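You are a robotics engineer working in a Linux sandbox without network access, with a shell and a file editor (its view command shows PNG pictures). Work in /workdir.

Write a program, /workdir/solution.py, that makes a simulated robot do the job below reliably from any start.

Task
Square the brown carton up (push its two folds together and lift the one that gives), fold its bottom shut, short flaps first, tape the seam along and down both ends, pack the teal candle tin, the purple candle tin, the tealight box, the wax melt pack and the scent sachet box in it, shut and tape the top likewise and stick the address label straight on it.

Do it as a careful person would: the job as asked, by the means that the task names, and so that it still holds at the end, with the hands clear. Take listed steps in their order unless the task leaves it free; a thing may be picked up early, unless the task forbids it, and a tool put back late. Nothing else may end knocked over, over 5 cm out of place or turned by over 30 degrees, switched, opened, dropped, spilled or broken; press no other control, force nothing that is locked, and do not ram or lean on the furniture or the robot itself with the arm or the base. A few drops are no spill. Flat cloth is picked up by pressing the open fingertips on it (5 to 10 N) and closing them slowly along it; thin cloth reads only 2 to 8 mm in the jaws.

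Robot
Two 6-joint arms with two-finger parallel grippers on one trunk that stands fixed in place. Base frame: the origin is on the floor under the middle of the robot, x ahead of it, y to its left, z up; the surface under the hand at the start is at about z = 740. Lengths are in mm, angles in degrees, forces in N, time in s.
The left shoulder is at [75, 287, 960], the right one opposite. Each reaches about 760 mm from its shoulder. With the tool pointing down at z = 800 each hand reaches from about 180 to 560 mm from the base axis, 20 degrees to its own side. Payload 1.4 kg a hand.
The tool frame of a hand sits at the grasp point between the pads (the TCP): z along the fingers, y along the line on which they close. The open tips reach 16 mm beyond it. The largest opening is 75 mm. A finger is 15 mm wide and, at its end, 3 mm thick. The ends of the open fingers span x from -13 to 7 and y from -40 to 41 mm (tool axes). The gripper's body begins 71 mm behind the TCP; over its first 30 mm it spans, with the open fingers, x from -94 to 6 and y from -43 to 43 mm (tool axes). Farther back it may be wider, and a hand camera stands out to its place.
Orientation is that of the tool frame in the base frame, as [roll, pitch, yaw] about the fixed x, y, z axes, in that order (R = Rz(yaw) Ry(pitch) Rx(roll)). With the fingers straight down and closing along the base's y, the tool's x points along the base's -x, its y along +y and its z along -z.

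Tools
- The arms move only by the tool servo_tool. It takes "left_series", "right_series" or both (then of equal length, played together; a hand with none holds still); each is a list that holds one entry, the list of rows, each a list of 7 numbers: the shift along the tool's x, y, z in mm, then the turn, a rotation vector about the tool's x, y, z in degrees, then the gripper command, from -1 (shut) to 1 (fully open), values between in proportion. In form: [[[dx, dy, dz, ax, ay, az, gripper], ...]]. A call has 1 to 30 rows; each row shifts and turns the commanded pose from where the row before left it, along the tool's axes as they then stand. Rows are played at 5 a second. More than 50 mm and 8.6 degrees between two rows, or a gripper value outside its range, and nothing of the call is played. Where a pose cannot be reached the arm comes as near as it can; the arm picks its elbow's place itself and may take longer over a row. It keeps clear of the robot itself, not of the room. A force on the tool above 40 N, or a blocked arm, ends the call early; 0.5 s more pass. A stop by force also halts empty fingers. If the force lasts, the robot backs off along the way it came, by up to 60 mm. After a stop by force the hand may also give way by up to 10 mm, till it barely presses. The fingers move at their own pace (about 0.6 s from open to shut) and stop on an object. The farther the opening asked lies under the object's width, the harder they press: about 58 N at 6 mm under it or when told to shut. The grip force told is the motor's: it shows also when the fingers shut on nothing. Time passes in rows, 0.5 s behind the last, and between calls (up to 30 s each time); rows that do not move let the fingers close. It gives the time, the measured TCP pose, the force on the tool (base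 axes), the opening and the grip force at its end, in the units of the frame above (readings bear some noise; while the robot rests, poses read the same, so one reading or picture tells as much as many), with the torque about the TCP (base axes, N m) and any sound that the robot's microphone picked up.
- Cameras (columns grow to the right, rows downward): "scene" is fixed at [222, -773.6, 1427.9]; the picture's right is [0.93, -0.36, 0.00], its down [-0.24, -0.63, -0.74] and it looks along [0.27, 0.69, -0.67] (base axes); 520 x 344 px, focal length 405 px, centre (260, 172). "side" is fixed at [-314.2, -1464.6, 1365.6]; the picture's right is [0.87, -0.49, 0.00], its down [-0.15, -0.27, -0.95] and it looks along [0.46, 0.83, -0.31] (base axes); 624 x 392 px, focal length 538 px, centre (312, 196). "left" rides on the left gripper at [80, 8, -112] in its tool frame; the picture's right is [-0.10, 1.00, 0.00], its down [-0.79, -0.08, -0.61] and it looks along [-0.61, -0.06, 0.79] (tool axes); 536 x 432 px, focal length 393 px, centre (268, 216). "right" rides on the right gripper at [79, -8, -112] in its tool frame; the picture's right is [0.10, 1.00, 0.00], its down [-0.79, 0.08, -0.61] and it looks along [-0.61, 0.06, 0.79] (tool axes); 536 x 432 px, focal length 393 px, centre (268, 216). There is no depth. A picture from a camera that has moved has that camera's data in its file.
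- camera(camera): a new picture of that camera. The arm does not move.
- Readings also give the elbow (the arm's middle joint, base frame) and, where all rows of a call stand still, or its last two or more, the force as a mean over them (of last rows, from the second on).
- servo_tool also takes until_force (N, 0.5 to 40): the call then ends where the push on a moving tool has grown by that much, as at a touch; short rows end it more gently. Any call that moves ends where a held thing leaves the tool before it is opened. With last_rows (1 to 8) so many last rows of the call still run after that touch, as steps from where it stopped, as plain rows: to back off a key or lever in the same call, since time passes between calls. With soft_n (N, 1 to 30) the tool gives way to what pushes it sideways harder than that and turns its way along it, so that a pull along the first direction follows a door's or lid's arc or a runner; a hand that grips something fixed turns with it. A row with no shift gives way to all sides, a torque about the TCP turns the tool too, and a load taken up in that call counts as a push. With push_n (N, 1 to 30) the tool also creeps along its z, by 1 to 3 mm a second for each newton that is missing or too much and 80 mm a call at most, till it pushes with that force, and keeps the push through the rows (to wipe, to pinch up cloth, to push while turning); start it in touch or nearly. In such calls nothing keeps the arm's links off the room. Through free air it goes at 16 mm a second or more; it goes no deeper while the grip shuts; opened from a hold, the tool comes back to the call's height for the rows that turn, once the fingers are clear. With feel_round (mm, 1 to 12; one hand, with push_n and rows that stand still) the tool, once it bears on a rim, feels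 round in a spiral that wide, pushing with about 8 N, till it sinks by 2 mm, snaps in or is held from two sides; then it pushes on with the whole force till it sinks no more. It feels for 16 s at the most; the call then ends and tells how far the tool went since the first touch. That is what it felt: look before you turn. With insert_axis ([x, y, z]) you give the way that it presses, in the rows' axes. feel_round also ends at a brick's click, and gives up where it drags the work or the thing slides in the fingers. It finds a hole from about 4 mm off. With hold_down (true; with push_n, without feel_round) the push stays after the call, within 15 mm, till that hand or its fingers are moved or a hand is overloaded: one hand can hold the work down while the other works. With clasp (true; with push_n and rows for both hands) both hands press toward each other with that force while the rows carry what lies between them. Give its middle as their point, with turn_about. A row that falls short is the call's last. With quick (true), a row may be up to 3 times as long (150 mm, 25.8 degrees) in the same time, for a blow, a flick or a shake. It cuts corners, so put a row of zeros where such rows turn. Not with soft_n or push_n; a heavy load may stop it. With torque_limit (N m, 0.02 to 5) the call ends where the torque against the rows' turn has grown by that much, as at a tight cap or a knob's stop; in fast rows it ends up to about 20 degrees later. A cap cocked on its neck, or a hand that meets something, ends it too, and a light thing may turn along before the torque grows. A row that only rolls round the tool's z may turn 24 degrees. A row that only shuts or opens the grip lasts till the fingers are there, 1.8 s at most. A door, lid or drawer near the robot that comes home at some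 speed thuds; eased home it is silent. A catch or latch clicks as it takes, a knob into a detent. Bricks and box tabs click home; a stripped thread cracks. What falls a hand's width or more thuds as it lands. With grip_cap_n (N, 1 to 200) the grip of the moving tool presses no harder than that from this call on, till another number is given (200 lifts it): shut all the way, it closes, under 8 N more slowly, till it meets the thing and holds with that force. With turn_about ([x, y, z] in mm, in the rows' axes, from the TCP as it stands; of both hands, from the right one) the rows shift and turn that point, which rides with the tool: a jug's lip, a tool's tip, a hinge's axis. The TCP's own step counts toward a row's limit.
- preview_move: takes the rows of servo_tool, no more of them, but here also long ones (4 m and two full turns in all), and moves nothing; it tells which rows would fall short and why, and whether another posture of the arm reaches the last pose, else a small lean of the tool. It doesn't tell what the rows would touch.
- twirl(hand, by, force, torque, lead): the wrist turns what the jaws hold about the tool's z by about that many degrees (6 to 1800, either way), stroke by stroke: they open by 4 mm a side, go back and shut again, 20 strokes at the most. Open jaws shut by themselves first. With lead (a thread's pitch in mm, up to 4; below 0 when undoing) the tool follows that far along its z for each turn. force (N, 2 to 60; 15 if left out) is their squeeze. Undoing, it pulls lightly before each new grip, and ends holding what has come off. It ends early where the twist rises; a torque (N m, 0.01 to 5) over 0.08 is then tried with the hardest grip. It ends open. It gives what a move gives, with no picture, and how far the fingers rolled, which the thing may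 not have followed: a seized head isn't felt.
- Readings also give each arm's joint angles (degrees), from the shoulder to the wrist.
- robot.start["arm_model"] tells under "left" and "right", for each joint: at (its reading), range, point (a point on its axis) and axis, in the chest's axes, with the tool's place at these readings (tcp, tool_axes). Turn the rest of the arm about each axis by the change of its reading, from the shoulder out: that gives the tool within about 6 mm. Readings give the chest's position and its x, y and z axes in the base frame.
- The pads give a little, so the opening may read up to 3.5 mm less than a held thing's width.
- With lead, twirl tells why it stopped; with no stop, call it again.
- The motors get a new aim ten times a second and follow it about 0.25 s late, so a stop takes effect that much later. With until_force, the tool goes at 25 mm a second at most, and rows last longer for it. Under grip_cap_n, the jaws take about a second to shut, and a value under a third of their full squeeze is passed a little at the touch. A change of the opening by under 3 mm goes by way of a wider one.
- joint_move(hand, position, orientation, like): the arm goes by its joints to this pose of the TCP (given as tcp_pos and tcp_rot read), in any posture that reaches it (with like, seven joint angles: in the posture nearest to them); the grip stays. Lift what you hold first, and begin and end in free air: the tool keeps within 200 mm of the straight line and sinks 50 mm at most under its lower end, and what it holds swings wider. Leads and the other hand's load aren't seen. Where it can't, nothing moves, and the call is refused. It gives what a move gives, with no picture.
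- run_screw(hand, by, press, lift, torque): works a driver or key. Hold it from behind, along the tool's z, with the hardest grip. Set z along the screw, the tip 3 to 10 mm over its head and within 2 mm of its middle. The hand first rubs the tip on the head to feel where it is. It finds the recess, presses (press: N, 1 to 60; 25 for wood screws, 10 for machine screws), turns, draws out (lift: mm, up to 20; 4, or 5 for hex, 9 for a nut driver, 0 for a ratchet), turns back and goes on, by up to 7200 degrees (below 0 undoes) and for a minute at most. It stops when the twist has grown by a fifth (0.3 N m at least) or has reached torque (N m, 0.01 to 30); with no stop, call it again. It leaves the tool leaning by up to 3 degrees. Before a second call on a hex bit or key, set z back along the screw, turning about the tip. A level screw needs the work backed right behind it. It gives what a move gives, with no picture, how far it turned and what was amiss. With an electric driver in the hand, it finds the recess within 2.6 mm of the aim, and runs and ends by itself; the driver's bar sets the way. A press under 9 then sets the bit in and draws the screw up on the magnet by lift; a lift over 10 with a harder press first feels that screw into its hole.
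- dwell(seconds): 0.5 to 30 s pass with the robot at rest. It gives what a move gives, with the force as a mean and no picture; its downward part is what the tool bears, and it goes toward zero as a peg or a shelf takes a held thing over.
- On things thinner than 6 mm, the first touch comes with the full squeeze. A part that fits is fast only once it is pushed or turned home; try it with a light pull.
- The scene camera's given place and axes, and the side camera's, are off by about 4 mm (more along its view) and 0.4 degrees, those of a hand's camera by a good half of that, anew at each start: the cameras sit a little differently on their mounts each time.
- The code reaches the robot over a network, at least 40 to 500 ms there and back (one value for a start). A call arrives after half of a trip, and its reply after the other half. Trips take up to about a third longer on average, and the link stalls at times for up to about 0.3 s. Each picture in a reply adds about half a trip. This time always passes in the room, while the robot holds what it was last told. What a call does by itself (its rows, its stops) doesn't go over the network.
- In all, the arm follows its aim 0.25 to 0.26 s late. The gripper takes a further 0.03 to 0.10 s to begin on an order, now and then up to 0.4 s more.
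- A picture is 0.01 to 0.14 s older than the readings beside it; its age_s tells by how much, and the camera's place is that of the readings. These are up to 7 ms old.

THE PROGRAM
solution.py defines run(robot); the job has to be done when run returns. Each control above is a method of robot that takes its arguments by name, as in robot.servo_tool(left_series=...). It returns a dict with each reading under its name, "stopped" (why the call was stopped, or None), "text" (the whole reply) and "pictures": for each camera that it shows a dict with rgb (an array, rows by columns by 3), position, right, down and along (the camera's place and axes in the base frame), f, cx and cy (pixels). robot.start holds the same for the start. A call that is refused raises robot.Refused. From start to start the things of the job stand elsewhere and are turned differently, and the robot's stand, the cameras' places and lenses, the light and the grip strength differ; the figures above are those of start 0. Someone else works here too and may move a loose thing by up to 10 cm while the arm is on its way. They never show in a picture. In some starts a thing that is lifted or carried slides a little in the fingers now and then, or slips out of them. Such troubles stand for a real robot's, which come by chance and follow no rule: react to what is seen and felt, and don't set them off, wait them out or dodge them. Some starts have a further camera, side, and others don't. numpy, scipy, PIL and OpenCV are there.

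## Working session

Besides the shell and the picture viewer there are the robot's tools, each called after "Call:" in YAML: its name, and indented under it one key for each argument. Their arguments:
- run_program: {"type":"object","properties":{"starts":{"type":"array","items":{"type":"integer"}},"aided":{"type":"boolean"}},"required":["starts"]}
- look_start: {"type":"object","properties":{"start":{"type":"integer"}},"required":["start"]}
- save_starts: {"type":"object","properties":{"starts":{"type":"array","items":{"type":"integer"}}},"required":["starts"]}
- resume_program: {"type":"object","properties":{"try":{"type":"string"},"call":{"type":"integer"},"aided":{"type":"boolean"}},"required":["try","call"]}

Start 0 reads:
time_s: 0.0
left_tcp_pos: [259.3, 85.2, 1013.9]
left_tcp_rot: [-179.6, 0.0, 179.8]
left_wrist_force: [0.9, 0.2, -1.2]
left_torque: [0.0, 0.02, 0.0]
left_grip_width: 75.1
left_grasp_force: 0.1
left_joint angles: [41.3, 11.8, 0.0, 83.8, 84.1, 89.7, 41.1]
left_elbow: [113.9, 248.7, 1219.0]
right_tcp_pos: [336.6, -206.0, 987.2]
right_tcp_rot: [179.7, 0.1, -179.7]
right_wrist_force: [-1.3, 0.3, 0.1]
right_torque: [0.0, 0.0, -0.03]
right_grip_width: 75.1
right_grasp_force: 0.1
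right_joint angles: [16.2, 13.5, 0.0, 87.9, 78.5, 89.7, 15.9]
right_elbow: [137.2, -275.9, 1215.7]
chest position: [-0.1, -0.0, 959.8]
chest axes: [[1.0, 0.0, 0.0], [0.0, 1.0, 0.0], [0.0, 0.0, 1.0]]
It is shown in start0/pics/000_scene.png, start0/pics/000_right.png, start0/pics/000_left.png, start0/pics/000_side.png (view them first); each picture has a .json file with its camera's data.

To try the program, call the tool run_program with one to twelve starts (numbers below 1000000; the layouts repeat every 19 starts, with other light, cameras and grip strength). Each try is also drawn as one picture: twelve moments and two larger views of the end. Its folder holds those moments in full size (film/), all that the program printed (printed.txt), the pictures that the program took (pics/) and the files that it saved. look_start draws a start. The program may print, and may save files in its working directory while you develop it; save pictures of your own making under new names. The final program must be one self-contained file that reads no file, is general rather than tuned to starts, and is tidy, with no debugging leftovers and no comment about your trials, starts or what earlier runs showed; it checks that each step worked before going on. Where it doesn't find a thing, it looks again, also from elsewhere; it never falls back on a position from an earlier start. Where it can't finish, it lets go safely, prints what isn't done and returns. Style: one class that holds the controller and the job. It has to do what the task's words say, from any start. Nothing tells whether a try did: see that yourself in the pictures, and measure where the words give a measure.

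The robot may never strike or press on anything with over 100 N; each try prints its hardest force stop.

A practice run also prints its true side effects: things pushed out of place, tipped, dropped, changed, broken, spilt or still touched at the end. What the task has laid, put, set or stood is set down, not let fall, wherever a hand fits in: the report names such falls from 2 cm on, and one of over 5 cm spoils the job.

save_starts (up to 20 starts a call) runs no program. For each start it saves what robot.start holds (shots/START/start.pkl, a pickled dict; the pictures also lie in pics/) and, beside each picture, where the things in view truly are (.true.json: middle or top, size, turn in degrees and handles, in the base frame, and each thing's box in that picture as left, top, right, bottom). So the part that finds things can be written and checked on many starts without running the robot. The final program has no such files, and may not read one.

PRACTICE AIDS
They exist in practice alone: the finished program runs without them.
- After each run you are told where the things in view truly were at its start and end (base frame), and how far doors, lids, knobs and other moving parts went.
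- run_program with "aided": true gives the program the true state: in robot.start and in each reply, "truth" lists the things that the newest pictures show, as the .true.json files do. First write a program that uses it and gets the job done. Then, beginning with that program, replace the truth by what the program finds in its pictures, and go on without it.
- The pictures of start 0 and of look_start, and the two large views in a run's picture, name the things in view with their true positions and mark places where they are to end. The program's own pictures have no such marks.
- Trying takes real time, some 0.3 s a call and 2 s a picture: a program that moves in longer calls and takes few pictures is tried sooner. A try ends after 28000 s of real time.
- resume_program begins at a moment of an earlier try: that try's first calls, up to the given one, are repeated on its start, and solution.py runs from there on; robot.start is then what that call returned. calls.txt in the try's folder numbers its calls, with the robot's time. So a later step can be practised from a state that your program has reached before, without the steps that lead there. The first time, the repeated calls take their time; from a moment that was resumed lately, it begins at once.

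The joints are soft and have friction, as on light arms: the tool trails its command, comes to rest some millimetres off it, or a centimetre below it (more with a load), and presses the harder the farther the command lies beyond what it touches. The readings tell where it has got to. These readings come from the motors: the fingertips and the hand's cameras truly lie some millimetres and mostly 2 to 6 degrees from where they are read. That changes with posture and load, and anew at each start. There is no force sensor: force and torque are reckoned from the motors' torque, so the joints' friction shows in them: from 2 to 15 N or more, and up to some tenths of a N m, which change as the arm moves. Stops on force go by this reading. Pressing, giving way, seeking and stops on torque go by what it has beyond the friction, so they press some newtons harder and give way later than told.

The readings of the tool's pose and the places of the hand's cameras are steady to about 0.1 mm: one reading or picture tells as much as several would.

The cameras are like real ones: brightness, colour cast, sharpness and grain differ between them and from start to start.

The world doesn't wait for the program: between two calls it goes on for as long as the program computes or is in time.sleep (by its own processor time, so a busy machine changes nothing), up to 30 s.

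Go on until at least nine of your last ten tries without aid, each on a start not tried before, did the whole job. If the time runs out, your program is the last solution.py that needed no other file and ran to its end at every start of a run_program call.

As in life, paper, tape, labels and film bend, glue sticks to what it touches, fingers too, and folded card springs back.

```bash
cd /workdir; ls -laR . | head -50; cat start0/pics/*.json; nproc; free -g; python3 -V
```

```text
.:
total 16
drwxr-xr-x  4 agent agent 4096 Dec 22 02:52 .
drwxr-xr-x 22 root  root  4096 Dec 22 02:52 ..
drwxr-xr-x  2 agent agent 4096 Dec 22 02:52 pics
drwxr-xr-x  3 agent agent 4096 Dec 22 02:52 start0

./pics:
total 8
drwxr-xr-x 2 agent agent 4096 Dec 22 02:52 .
drwxr-xr-x 4 agent agent 4096 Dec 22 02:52 ..

./start0:
total 12
drwxr-xr-x 3 agent agent 4096 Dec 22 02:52 .
drwxr-xr-x 4 agent agent 4096 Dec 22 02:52 ..
drwxr-xr-x 2 agent agent 4096 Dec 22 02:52 pics

./start0/pics:
total 1168
drwxr-xr-x 2 agent agent   4096 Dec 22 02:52 .
drwxr-xr-x 3 agent agent   4096 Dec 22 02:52 ..
-rw-r--r-- 1 agent agent    195 Jan  1  1970 000_left.json
-rw-r--r-- 1 agent agent 302424 Jan  1  1970 000_left.png
-rw-r--r-- 1 agent agent    196 Jan  1  1970 000_right.json
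-rw-r--r-- 1 agent agent 277842 Jan  1  1970 000_right.png
-rw-r--r-- 1 agent agent    195 Jan  1  1970 000_scene.json
-rw-r--r-- 1 agent agent 275925 Jan  1  1970 000_scene.png
-rw-r--r-- 1 agent agent    197 Jan  1  1970 000_side.json
-rw-r--r-- 1 agent agent 308024 Jan  1  1970 000_side.png
{"position": [180.4, 94.5, 1125.1], "right": [0.1007, 0.9949, -0.0061], "down": [0.7864, -0.0758, 0.6131], "along": [0.6095, -0.0666, -0.79], "f": 393.4, "cx": 268.0, "cy": 216.0, "age_s": 0.035}{"position": [257.7, -214.7, 1099.9], "right": [-0.1045, 0.9945, 0.0062], "down": [0.7851, 0.0786, 0.6145], "along": [0.6106, 0.069, -0.7889], "f": 393.4, "cx": 268.0, "cy": 216.0, "age_s": 0.051}{"position": [222.0, -773.6, 1427.9], "right": [0.9316, -0.3634, 0.0], "down": [-0.2444, -0.6266, -0.74], "along": [0.2689, 0.6894, -0.6726], "f": 404.8, "cx": 260.0, "cy": 172.0, "age_s": 0.042}{"position": [-314.2, -1464.6, 1365.6], "right": [0.8729, -0.4879, 0.0], "down": [-0.1509, -0.2699, -0.951], "along": [0.464, 0.8301, -0.3092], "f": 538.5, "cx": 312.0, "cy": 196.0, "age_s": 0.053}2
               total        used        free      shared  buff/cache   available
Mem:               3           0           3           0           0           3
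Swap:              0           0           0
Python 3.13.15
```

View /workdir/start0/pics/000_scene.png

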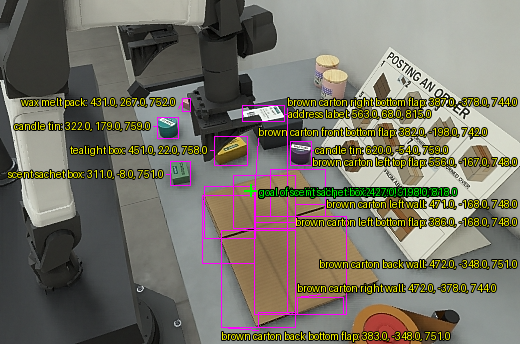

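View /workdir/start0/pics/000_right.png

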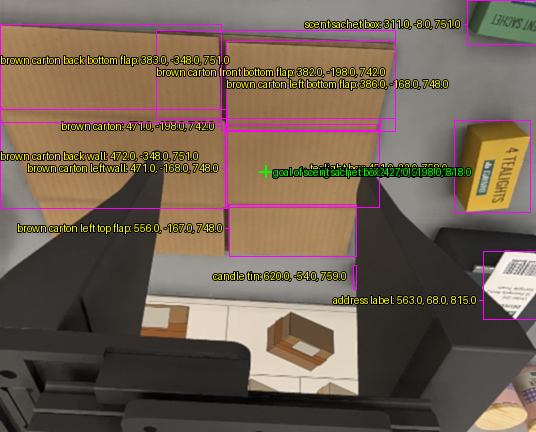

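View /workdir/start0/pics/000_left.png

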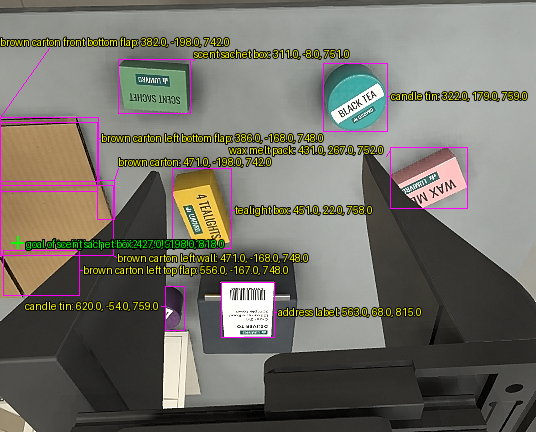

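View /workdir/start0/pics/000_side.png

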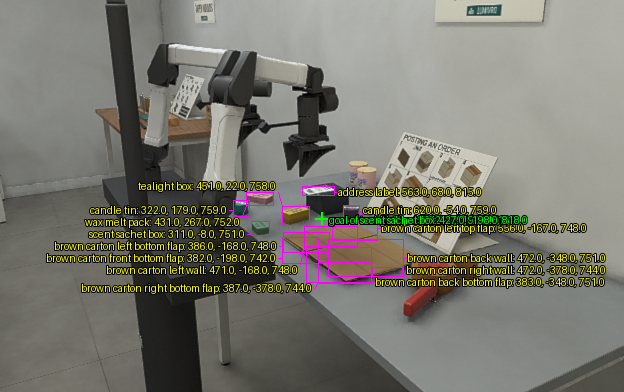

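Call:
save_starts:
  starts: [0,1,2,3,4,5,6,7,8,9,10,11,12,13,14,15,16,17,18]

```text
shots/0: start.pkl, pics/000_scene.true.json, pics/000_right.true.json, pics/000_left.true.json, pics/000_side.true.json
shots/1: start.pkl, pics/000_scene.true.json, pics/000_right.true.json, pics/000_left.true.json, pics/000_side.true.json
shots/2: start.pkl, pics/000_scene.true.json, pics/000_right.true.json, pics/000_left.true.json, pics/000_side.true.json
shots/3: start.pkl, pics/000_scene.true.json, pics/000_right.true.json, pics/000_left.true.json, pics/000_side.true.json
shots/4: start.pkl, pics/000_scene.true.json, pics/000_right.true.json, pics/000_left.true.json, pics/000_side.true.json
shots/5: start.pkl, pics/000_scene.true.json, pics/000_right.true.json, pics/000_left.true.json, pics/000_side.true.json
shots/6: start.pkl, pics/000_scene.true.json, pics/000_right.true.json, pics/000_left.true.json, pics/000_side.true.json
shots/7: start.pkl, pics/000_scene.true.json, pics/000_right.true.json, pics/000_left.true.json, pics/000_side.true.json
shots/8: start.pkl, pics/000_scene.true.json, pics/000_right.true.json, pics/000_left.true.json, pics/000_side.true.json
shots/9: start.pkl, pics/000_scene.true.json, pics/000_right.true.json, pics/000_left.true.json, pics/000_side.true.json
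shots/10: start.pkl, pics/000_scene.true.json, pics/000_right.true.json, pics/000_left.true.json, pics/000_side.true.json
shots/11: start.pkl, pics/000_scene.true.json, pics/000_right.true.json, pics/000_left.true.json, pics/000_side.true.json
shots/12: start.pkl, pics/000_scene.true.json, pics/000_right.true.json, pics/000_left.true.json, pics/000_side.true.json
shots/13: start.pkl, pics/000_scene.true.json, pics/000_right.true.json, pics/000_left.true.json, pics/000_side.true.json
shots/14: start.pkl, pics/000_scene.true.json, pics/000_right.true.json, pics/000_left.true.json, pics/000_side.true.json
shots/15: start.pkl, pics/000_scene.true.json, pics/000_right.true.json, pics/000_left.true.json, pics/000_side.true.json
shots/16: start.pkl, pics/000_scene.true.json, pics/000_right.true.json, pics/000_left.true.json, pics/000_side.true.json
shots/17: start.pkl, pics/000_scene.true.json, pics/000_right.true.json, pics/000_left.true.json, pics/000_side.true.json
shots/18: start.pkl, pics/000_scene.true.json, pics/000_right.true.json, pics/000_left.true.json, pics/000_side.true.json
```

```bash
cd /workdir; ls -R shots/0; python3 -c "
import pickle,json
s=pickle.load(open('shots/0/start.pkl','rb'))
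for k,v in s.items():
    if k=='pictures':
        for c,p in v.items(): print(c,{a:(b if a!='rgb' else b.shape) for a,b in p.items()})
    else: print(k,v)
"; for c in scene right left side; do echo $c; cat shots/0/pics/000_$c.true.json; echo; done
```

```text
shots/0:
pics
start.pkl

shots/0/pics:
000_left.json
000_left.png
000_left.true.json
000_right.json
000_right.png
000_right.true.json
000_scene.json
000_scene.png
000_scene.true.json
000_side.json
000_side.png
000_side.true.json
stopped None
text time_s: 0.0
left_tcp_pos: [259.3, 85.2, 1013.9]
left_tcp_rot: [-179.6, 0.0, 179.8]
left_wrist_force: [0.9, 0.2, -1.2]
left_torque: [0.0, 0.02, 0.0]
left_grip_width: 75.1
left_grasp_force: 0.1
left_joint angles: [41.3, 11.8, 0.0, 83.8, 84.1, 89.7, 41.1]
left_elbow: [113.9, 248.7, 1219.0]
right_tcp_pos: [336.6, -206.0, 987.2]
right_tcp_rot: [179.7, 0.1, -179.7]
right_wrist_force: [-1.3, 0.3, 0.1]
right_torque: [0.0, 0.0, -0.03]
right_grip_width: 75.1
right_grasp_force: 0.1
right_joint angles: [16.2, 13.5, 0.0, 87.9, 78.5, 89.7, 15.9]
right_elbow: [137.2, -275.9, 1215.7]
chest position: [-0.1, -0.0, 959.8]
chest axes: [[1.0, 0.0, 0.0], [0.0, 1.0, 0.0], [0.0, 0.0, 1.0]]
time_s 0.0
left_tcp_pos [259.3, 85.2, 1013.9]
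left_tcp_rot [-179.6, 0.0, 179.8]
left_wrist_force [0.9, 0.2, -1.2]
left_torque [0.0, 0.02, 0.0]
left_grip_width 75.1
left_grasp_force 0.1
left_joint angles [41.3, 11.8, 0.0, 83.8, 84.1, 89.7, 41.1]
left_elbow [113.9, 248.7, 1219.0]
right_tcp_pos [336.6, -206.0, 987.2]
right_tcp_rot [179.7, 0.1, -179.7]
right_wrist_force [-1.3, 0.3, 0.1]
right_torque [0.0, 0.0, -0.03]
right_grip_width 75.1
right_grasp_force 0.1
right_joint angles [16.2, 13.5, 0.0, 87.9, 78.5, 89.7, 15.9]
right_elbow [137.2, -275.9, 1215.7]
chest position [-0.1, -0.0, 959.8]
chest axes [[1.0, 0.0, 0.0], [0.0, 1.0, 0.0], [0.0, 0.0, 1.0]]
scene {'position': array([ 222. , -773.6, 1427.9]), 'right': array([ 0.9316, -0.3634,  0.    ]), 'down': array([-0.2444, -0.6266, -0.74  ]), 'along': array([ 0.2689,  0.6894, -0.6726]), 'f': 404.8, 'cx': 260.0, 'cy': 172.0, 'age_s': 0.042, 'rgb': (344, 520, 3)}
right {'position': array([ 257.7, -214.7, 1099.9]), 'right': array([-0.1045,  0.9945,  0.0062]), 'down': array([0.7851, 0.0786, 0.6145]), 'along': array([ 0.6106,  0.069 , -0.7889]), 'f': 393.4, 'cx': 268.0, 'cy': 216.0, 'age_s': 0.051, 'rgb': (432, 536, 3)}
left {'position': array([ 180.4,   94.5, 1125.1]), 'right': array([ 0.1007,  0.9949, -0.0061]), 'down': array([ 0.7864, -0.0758,  0.6131]), 'along': array([ 0.6095, -0.0666, -0.79  ]), 'f': 393.4, 'cx': 268.0, 'cy': 216.0, 'age_s': 0.035, 'rgb': (432, 536, 3)}
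side {'position': array([ -314.2, -1464.6,  1365.6]), 'right': array([ 0.8729, -0.4879,  0.    ]), 'down': array([-0.1509, -0.2699, -0.951 ]), 'along': array([ 0.464 ,  0.8301, -0.3092]), 'f': 538.5, 'cx': 312.0, 'cy': 196.0, 'age_s': 0.053, 'rgb': (392, 624, 3)}
arm_model {'left': {'at': [41.3, 11.79, 0.0, 83.84, 84.1, 89.66, 41.05], 'range': [[-148.0, 173.0], [-88.0, 118.0], [0.0, 0.0], [2.0, 175.0], [-88.0, 88.0], [2.0, 178.0], [-118.0, 118.0]], 'point': [[60.0, 300.0, -40.9], [75.0, 286.8, 0.0], [75.0, 286.8, 0.0], [115.5, 251.2, 258.4], [303.2, 86.4, 294.1], [333.1, 60.1, 220.3], [303.4, 85.9, 184.8]], 'axis': [[0.0, 0.0, -1.0], [0.6599, 0.7513, 0.0], [0.0, 0.0, 0.0], [0.6599, 0.7513, 0.0], [0.6599, 0.7513, 0.0], [0.7513, -0.6599, 0.0047], [0.0004, 0.0076, 1.0]], 'slides': [False, False, False, False, False, False, False], 'tcp': [259.4, 85.1, 53.8], 'tool_axes': [[-1.0, 0.0043, 0.0004], [0.0043, 1.0, -0.0076], [-0.0004, -0.0076, -1.0]]}, 'right': {'at': [16.24, 13.47, 0.0, 87.86, 78.52, 89.72, 15.93], 'range': [[-148.0, 173.0], [-88.0, 118.0], [0.0, 0.0], [2.0, 175.0], [-88.0, 88.0], [2.0, 178.0], [-118.0, 118.0]], 'point': [[60.0, -300.0, -40.9], [79.2, -294.4, 0.0], [79.2, -294.4, 0.0], [138.3, -277.2, 256.7], [380.2, -206.7, 267.4], [418.3, -195.6, 193.5], [380.4, -206.5, 158.1]], 'axis': [[0.0, 0.0, 1.0], [-0.2797, 0.9601, 0.0], [0.0, 0.0, 0.0], [-0.2797, 0.9601, 0.0], [-0.2797, 0.9601, 0.0], [-0.9601, -0.2797, -0.0025], [0.001, 0.0054, -1.0]], 'slides': [False, False, False, False, False, False, False], 'tcp': [336.6, -206.0, 27.1], 'tool_axes': [[-1.0, -0.0055, -0.001], [-0.0055, 1.0, 0.0054], [0.001, 0.0054, -1.0]]}}
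scene
{"time_s": 0.0, "things": [{"name": "brown carton", "centre": [471.0, -198.0, 742.0], "size": [210.0, 101.0, 4.0], "yaw": -90.0, "tilt": 0, "foot_top_z": [740.0, 743.0]}, {"name": "candle tin", "centre": [322.0, 179.0, 759.0], "size": [54.0, 54.0, 38.0], "yaw": 124.0, "tilt": 0, "foot_top_z": [740.0, 778.0], "box": [157, 117, 178, 138]}, {"name": "brown carton inside", "top": [427.0, -198.0, 818.0], "size": [198.0, 138.0], "yaw": -90.0}, {"name": "candle tin", "centre": [620.0, -54.0, 759.0], "size": [54.0, 54.0, 38.0], "yaw": -35.0, "tilt": 0, "foot_top_z": [740.0, 778.0], "box": [290, 141, 311, 165]}, {"name": "tealight box", "centre": [451.0, 22.0, 758.0], "size": [82.0, 42.0, 36.0], "yaw": 11.0, "tilt": 0, "foot_top_z": [740.0, 776.0], "box": [214, 136, 247, 165]}, {"name": "wax melt pack", "centre": [431.0, 267.0, 752.0], "size": [90.0, 46.0, 24.0], "yaw": -58.0, "tilt": 0, "foot_top_z": [740.0, 764.0], "box": [182, 98, 190, 111]}, {"name": "scent sachet box", "centre": [311.0, -8.0, 751.0], "size": [60.0, 40.0, 22.0], "yaw": -95.0, "tilt": 0, "foot_top_z": [740.0, 762.0], "box": [170, 161, 190, 185]}, {"name": "address label", "centre": [563.0, 68.0, 815.0], "size": [60.0, 100.0, 0.0], "yaw": -92.0, "tilt": 0, "foot_top_z": [814.0, 816.0], "box": [242, 105, 284, 121]}, {"name": "brown carton left bottom flap", "centre": [386.0, -168.0, 748.0], "handles": [[356.0, -192.0, 749.0]], "moves": "turns", "axis": [0.01, -1.0, 0.03], "pivot": [424.0, -168.0, 748.0], "now": 0.0, "shut_open": [90.0, 0.0], "box": [204, 186, 255, 238]}, {"name": "brown carton front bottom flap", "centre": [382.0, -198.0, 742.0], "handles": [[352.0, -164.0, 742.0]], "moves": "turns", "axis": [-0.01, 1.0, 0.0], "pivot": [420.0, -198.0, 742.0], "now": 0.0, "shut_open": [90.0, 0.0], "box": [202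, 195, 254, 263]}, {"name": "brown carton left wall", "centre": [471.0, -168.0, 748.0], "moves": "turns", "axis": [-1.0, -0.01, 0.0], "pivot": [471.0, -243.0, 749.0], "now": 2.0, "shut_open": [90.0, 0.0], "box": [233, 175, 295, 228]}, {"name": "brown carton back bottom flap", "centre": [383.0, -348.0, 751.0], "handles": [[354.0, -382.0, 751.0]], "moves": "turns", "axis": [0.01, -1.0, 0.0], "pivot": [421.0, -348.0, 751.0], "now": 0.0, "shut_open": [90.0, 0.0], "box": [221, 230, 295, 327]}, {"name": "brown carton right bottom flap", "centre": [387.0, -378.0, 744.0], "handles": [[357.0, -354.0, 744.0]], "moves": "turns", "axis": [-0.01, 1.0, -0.03], "pivot": [425.0, -378.0, 744.0], "now": -0.0, "shut_open": [90.0, 0.0], "box": [258, 312, 295, 327]}, {"name": "brown carton back wall", "centre": [472.0, -348.0, 751.0], "moves": "turns", "axis": [-1.0, -0.01, 0.0], "pivot": [473.0, -453.0, 749.0], "now": 178.0, "shut_open": [90.0, 0.0], "box": [254, 216, 346, 314]}, {"name": "brown carton left top flap", "centre": [556.0, -167.0, 748.0], "handles": [[586.0, -167.0, 748.0]], "moves": "turns", "axis": [-0.01, 1.0, -0.03], "pivot": [518.0, -167.0, 748.0], "now": 0.0, "shut_open": [90.0, 0.0], "box": [270, 169, 325, 216]}, {"name": "brown carton right wall", "centre": [472.0, -378.0, 744.0], "moves": "turns", "axis": [-1.0, -0.01, 0.0], "pivot": [472.0, -303.0, 743.0], "now": 2.0, "shut_open": [90.0, 0.0], "box": [297, 297, 343, 314]}]}
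right
{"time_s": 0.0, "things": [{"name": "brown carton", "centre": [471.0, -198.0, 742.0], "size": [210.0, 101.0, 4.0], "yaw": -90.0, "tilt": 0, "foot_top_z": [740.0, 743.0], "box": [221, 118, 380, 130]}, {"name": "candle tin", "centre": [322.0, 179.0, 759.0], "size": [54.0, 54.0, 38.0], "yaw": 124.0, "tilt": 0, "foot_top_z": [740.0, 778.0]}, {"name": "brown carton inside", "top": [427.0, -198.0, 818.0], "size": [198.0, 138.0], "yaw": -90.0}, {"name": "candle tin", "centre": [620.0, -54.0, 759.0], "size": [54.0, 54.0, 38.0], "yaw": -35.0, "tilt": 0, "foot_top_z": [740.0, 778.0], "box": [353, 265, 356, 289]}, {"name": "tealight box", "centre": [451.0, 22.0, 758.0], "size": [82.0, 42.0, 36.0], "yaw": 11.0, "tilt": 0, "foot_top_z": [740.0, 776.0], "box": [454, 120, 530, 212]}, {"name": "wax melt pack", "centre": [431.0, 267.0, 752.0], "size": [90.0, 46.0, 24.0], "yaw": -58.0, "tilt": 0, "foot_top_z": [740.0, 764.0]}, {"name": "scent sachet box", "centre": [311.0, -8.0, 751.0], "size": [60.0, 40.0, 22.0], "yaw": -95.0, "tilt": 0, "foot_top_z": [740.0, 762.0], "box": [467, 0, 536, 44]}, {"name": "address label", "centre": [563.0, 68.0, 815.0], "size": [60.0, 100.0, 0.0], "yaw": -92.0, "tilt": 0, "foot_top_z": [814.0, 816.0], "box": [483, 251, 536, 319]}, {"name": "brown carton left bottom flap", "centre": [386.0, -168.0, 748.0], "handles": [[356.0, -192.0, 749.0]], "moves": "turns", "axis": [0.01, -1.0, 0.03], "pivot": [424.0, -168.0, 748.0], "now": 0.0, "shut_open": [90.0, 0.0], "box": [226, 41, 395, 131]}, {"name": "brown carton front bottom flap", "centre": [382.0, -198.0, 742.0], "handles": [[352.0, -164.0, 742.0]], "moves": "turns", "axis": [-0.01, 1.0, 0.0], "pivot": [420.0, -198.0, 742.0], "now": 0.0, "shut_open": [90.0, 0.0], "box": [156, 30, 395, 118]}, {"name": "brown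 carton left wall", "centre": [471.0, -168.0, 748.0], "moves": "turns", "axis": [-1.0, -0.01, 0.0], "pivot": [471.0, -243.0, 749.0], "now": 2.0, "shut_open": [90.0, 0.0], "box": [225, 124, 379, 207]}, {"name": "brown carton back bottom flap", "centre": [383.0, -348.0, 751.0], "handles": [[354.0, -382.0, 751.0]], "moves": "turns", "axis": [0.01, -1.0, 0.0], "pivot": [421.0, -348.0, 751.0], "now": 0.0, "shut_open": [90.0, 0.0], "box": [0, 24, 221, 122]}, {"name": "brown carton right bottom flap", "centre": [387.0, -378.0, 744.0], "handles": [[357.0, -354.0, 744.0]], "moves": "turns", "axis": [-0.01, 1.0, -0.03], "pivot": [425.0, -378.0, 744.0], "now": -0.0, "shut_open": [90.0, 0.0]}, {"name": "brown carton back wall", "centre": [472.0, -348.0, 751.0], "moves": "turns", "axis": [-1.0, -0.01, 0.0], "pivot": [473.0, -453.0, 749.0], "now": 178.0, "shut_open": [90.0, 0.0], "box": [0, 109, 227, 208]}, {"name": "brown carton left top flap", "centre": [556.0, -167.0, 748.0], "handles": [[586.0, -167.0, 748.0]], "moves": "turns", "axis": [-0.01, 1.0, -0.03], "pivot": [518.0, -167.0, 748.0], "now": 0.0, "shut_open": [90.0, 0.0], "box": [229, 204, 356, 256]}, {"name": "brown carton right wall", "centre": [472.0, -378.0, 744.0], "moves": "turns", "axis": [-1.0, -0.01, 0.0], "pivot": [472.0, -303.0, 743.0], "now": 2.0, "shut_open": [90.0, 0.0]}]}
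left
{"time_s": 0.0, "things": [{"name": "brown carton", "centre": [471.0, -198.0, 742.0], "size": [210.0, 101.0, 4.0], "yaw": -90.0, "tilt": 0, "foot_top_z": [740.0, 743.0], "box": [97, 180, 114, 219]}, {"name": "candle tin", "centre": [322.0, 179.0, 759.0], "size": [54.0, 54.0, 38.0], "yaw": 124.0, "tilt": 0, "foot_top_z": [740.0, 778.0], "box": [323, 63, 387, 131]}, {"name": "brown carton inside", "top": [427.0, -198.0, 818.0], "size": [198.0, 138.0], "yaw": -90.0}, {"name": "candle tin", "centre": [620.0, -54.0, 759.0], "size": [54.0, 54.0, 38.0], "yaw": -35.0, "tilt": 0, "foot_top_z": [740.0, 778.0], "box": [165, 286, 184, 330]}, {"name": "tealight box", "centre": [451.0, 22.0, 758.0], "size": [82.0, 42.0, 36.0], "yaw": 11.0, "tilt": 0, "foot_top_z": [740.0, 776.0], "box": [172, 168, 231, 248]}, {"name": "wax melt pack", "centre": [431.0, 267.0, 752.0], "size": [90.0, 46.0, 24.0], "yaw": -58.0, "tilt": 0, "foot_top_z": [740.0, 764.0], "box": [390, 147, 467, 208]}, {"name": "scent sachet box", "centre": [311.0, -8.0, 751.0], "size": [60.0, 40.0, 22.0], "yaw": -95.0, "tilt": 0, "foot_top_z": [740.0, 762.0], "box": [118, 59, 190, 113]}, {"name": "address label", "centre": [563.0, 68.0, 815.0], "size": [60.0, 100.0, 0.0], "yaw": -92.0, "tilt": 0, "foot_top_z": [814.0, 816.0], "box": [221, 282, 274, 337]}, {"name": "brown carton left bottom flap", "centre": [386.0, -168.0, 748.0], "handles": [[356.0, -192.0, 749.0]], "moves": "turns", "axis": [0.01, -1.0, 0.03], "pivot": [424.0, -168.0, 748.0], "now": 0.0, "shut_open": [90.0, 0.0], "box": [0, 122, 97, 191]}, {"name": "brown carton front bottom flap", "centre": [382.0, -198.0, 742.0], "handles": [[352.0, -164.0, 742.0]], "moves": "turns", "axis": [-0.01, 1.0, 0.0], "pivot": [420.0, -198.0, 742.0], "now": 0.0, "shut_open":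 [90.0, 0.0], "box": [0, 117, 98, 181]}, {"name": "brown carton left wall", "centre": [471.0, -168.0, 748.0], "moves": "turns", "axis": [-1.0, -0.01, 0.0], "pivot": [471.0, -243.0, 749.0], "now": 2.0, "shut_open": [90.0, 0.0], "box": [0, 185, 113, 255]}, {"name": "brown carton back bottom flap", "centre": [383.0, -348.0, 751.0], "handles": [[354.0, -382.0, 751.0]], "moves": "turns", "axis": [0.01, -1.0, 0.0], "pivot": [421.0, -348.0, 751.0], "now": 0.0, "shut_open": [90.0, 0.0]}, {"name": "brown carton right bottom flap", "centre": [387.0, -378.0, 744.0], "handles": [[357.0, -354.0, 744.0]], "moves": "turns", "axis": [-0.01, 1.0, -0.03], "pivot": [425.0, -378.0, 744.0], "now": -0.0, "shut_open": [90.0, 0.0]}, {"name": "brown carton back wall", "centre": [472.0, -348.0, 751.0], "moves": "turns", "axis": [-1.0, -0.01, 0.0], "pivot": [473.0, -453.0, 749.0], "now": 178.0, "shut_open": [90.0, 0.0]}, {"name": "brown carton left top flap", "centre": [556.0, -167.0, 748.0], "handles": [[586.0, -167.0, 748.0]], "moves": "turns", "axis": [-0.01, 1.0, -0.03], "pivot": [518.0, -167.0, 748.0], "now": 0.0, "shut_open": [90.0, 0.0], "box": [3, 250, 79, 295]}, {"name": "brown carton right wall", "centre": [472.0, -378.0, 744.0], "moves": "turns", "axis": [-1.0, -0.01, 0.0], "pivot": [472.0, -303.0, 743.0], "now": 2.0, "shut_open": [90.0, 0.0]}]}
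side
{"time_s": 0.0, "things": [{"name": "brown carton", "centre": [471.0, -198.0, 742.0], "size": [210.0, 101.0, 4.0], "yaw": -90.0, "tilt": 0, "foot_top_z": [740.0, 743.0]}, {"name": "candle tin", "centre": [322.0, 179.0, 759.0], "size": [54.0, 54.0, 38.0], "yaw": 124.0, "tilt": 0, "foot_top_z": [740.0, 778.0], "box": [233, 200, 249, 216]}, {"name": "brown carton inside", "top": [427.0, -198.0, 818.0], "size": [198.0, 138.0], "yaw": -90.0}, {"name": "candle tin", "centre": [620.0, -54.0, 759.0], "size": [54.0, 54.0, 38.0], "yaw": -35.0, "tilt": 0, "foot_top_z": [740.0, 778.0], "box": [343, 205, 359, 221]}, {"name": "tealight box", "centre": [451.0, 22.0, 758.0], "size": [82.0, 42.0, 36.0], "yaw": 11.0, "tilt": 0, "foot_top_z": [740.0, 776.0], "box": [282, 206, 309, 225]}, {"name": "wax melt pack", "centre": [431.0, 267.0, 752.0], "size": [90.0, 46.0, 24.0], "yaw": -58.0, "tilt": 0, "foot_top_z": [740.0, 764.0], "box": [246, 192, 273, 205]}, {"name": "scent sachet box", "centre": [311.0, -8.0, 751.0], "size": [60.0, 40.0, 22.0], "yaw": -95.0, "tilt": 0, "foot_top_z": [740.0, 762.0], "box": [251, 221, 269, 235]}, {"name": "address label", "centre": [563.0, 68.0, 815.0], "size": [60.0, 100.0, 0.0], "yaw": -92.0, "tilt": 0, "foot_top_z": [814.0, 816.0], "box": [302, 186, 334, 195]}, {"name": "brown carton left bottom flap", "centre": [386.0, -168.0, 748.0], "handles": [[356.0, -192.0, 749.0]], "moves": "turns", "axis": [0.01, -1.0, 0.03], "pivot": [424.0, -168.0, 748.0], "now": 0.0, "shut_open": [90.0, 0.0], "box": [283, 232, 329, 252]}, {"name": "brown carton front bottom flap", "centre": [382.0, -198.0, 742.0], "handles": [[352.0, -164.0, 742.0]], "moves": "turns", "axis": [-0.01, 1.0, 0.0], "pivot": [420.0, -198.0, 742.0], "now": 0.0, "shut_open": [90.0, 0.0], "box": [282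, 237, 318, 263]}, {"name": "brown carton left wall", "centre": [471.0, -168.0, 748.0], "moves": "turns", "axis": [-1.0, -0.01, 0.0], "pivot": [471.0, -243.0, 749.0], "now": 2.0, "shut_open": [90.0, 0.0], "box": [304, 226, 357, 246]}, {"name": "brown carton back bottom flap", "centre": [383.0, -348.0, 751.0], "handles": [[354.0, -382.0, 751.0]], "moves": "turns", "axis": [0.01, -1.0, 0.0], "pivot": [421.0, -348.0, 751.0], "now": 0.0, "shut_open": [90.0, 0.0], "box": [306, 247, 371, 282]}, {"name": "brown carton right bottom flap", "centre": [387.0, -378.0, 744.0], "handles": [[357.0, -354.0, 744.0]], "moves": "turns", "axis": [-0.01, 1.0, -0.03], "pivot": [425.0, -378.0, 744.0], "now": -0.0, "shut_open": [90.0, 0.0], "box": [318, 262, 371, 283]}, {"name": "brown carton back wall", "centre": [472.0, -348.0, 751.0], "moves": "turns", "axis": [-1.0, -0.01, 0.0], "pivot": [473.0, -453.0, 749.0], "now": 178.0, "shut_open": [90.0, 0.0], "box": [328, 239, 403, 276]}, {"name": "brown carton left top flap", "centre": [556.0, -167.0, 748.0], "handles": [[586.0, -167.0, 748.0]], "moves": "turns", "axis": [-0.01, 1.0, -0.03], "pivot": [518.0, -167.0, 748.0], "now": 0.0, "shut_open": [90.0, 0.0], "box": [332, 222, 377, 240]}, {"name": "brown carton right wall", "centre": [472.0, -378.0, 744.0], "moves": "turns", "axis": [-1.0, -0.01, 0.0], "pivot": [472.0, -303.0, 743.0], "now": 2.0, "shut_open": [90.0, 0.0], "box": [372, 267, 402, 276]}]}
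```

```bash
cd /workdir; mkdir -p tools view; cat > tools/mont.py <<'EOF'
import sys, cv2, numpy as np
def mont(paths, out, cols=3, scale=1.0, labels=None):
    ims=[cv2.imread(p) if isinstance(p,str) else p for p in paths]
    ims=[cv2.resize(i,None,fx=scale,fy=scale,interpolation=cv2.INTER_CUBIC if scale>1 else cv2.INTER_AREA) for i in ims]
    h=max(i.shape[0] for i in ims); w=max(i.shape[1] for i in ims)
    rows=(len(ims)+cols-1)//cols
    M=np.zeros((rows*h,cols*w,3),np.uint8)
    for k,i in enumerate(ims):
        r,c=divmod(k,cols)
        M[r*h:r*h+i.shape[0],c*w:c*w+i.shape[1]]=i
        lab=labels[k] if labels else (paths[k].split('/')[-1] if isinstance(paths[k],str) else str(k))
        cv2.putText(M,lab,(c*w+3,r*h+14),cv2.FONT_HERSHEY_SIMPLEX,0.45,(0,255,255),1)
    cv2.imwrite(out,M)
if __name__=='__main__':
    mont(sys.argv[4:],sys.argv[1],int(sys.argv[2]),float(sys.argv[3]))
EOF
python3 -c "
import sys; sys.path.insert(0,'tools')
from mont import mont
mont([f'shots/{i}/pics/000_scene.png' for i in range(0,9)],'view/a.png',3,1.0,[str(i) for i in range(9)])
mont([f'shots/{i}/pics/000_scene.png' for i in range(9,19)],'view/b.png',3,1.0,[str(i) for i in range(9,19)])
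mont([f'shots/0/pics/000_scene.png'],'view/c.png',1,3.0)
"
```

```text
(no output)
```

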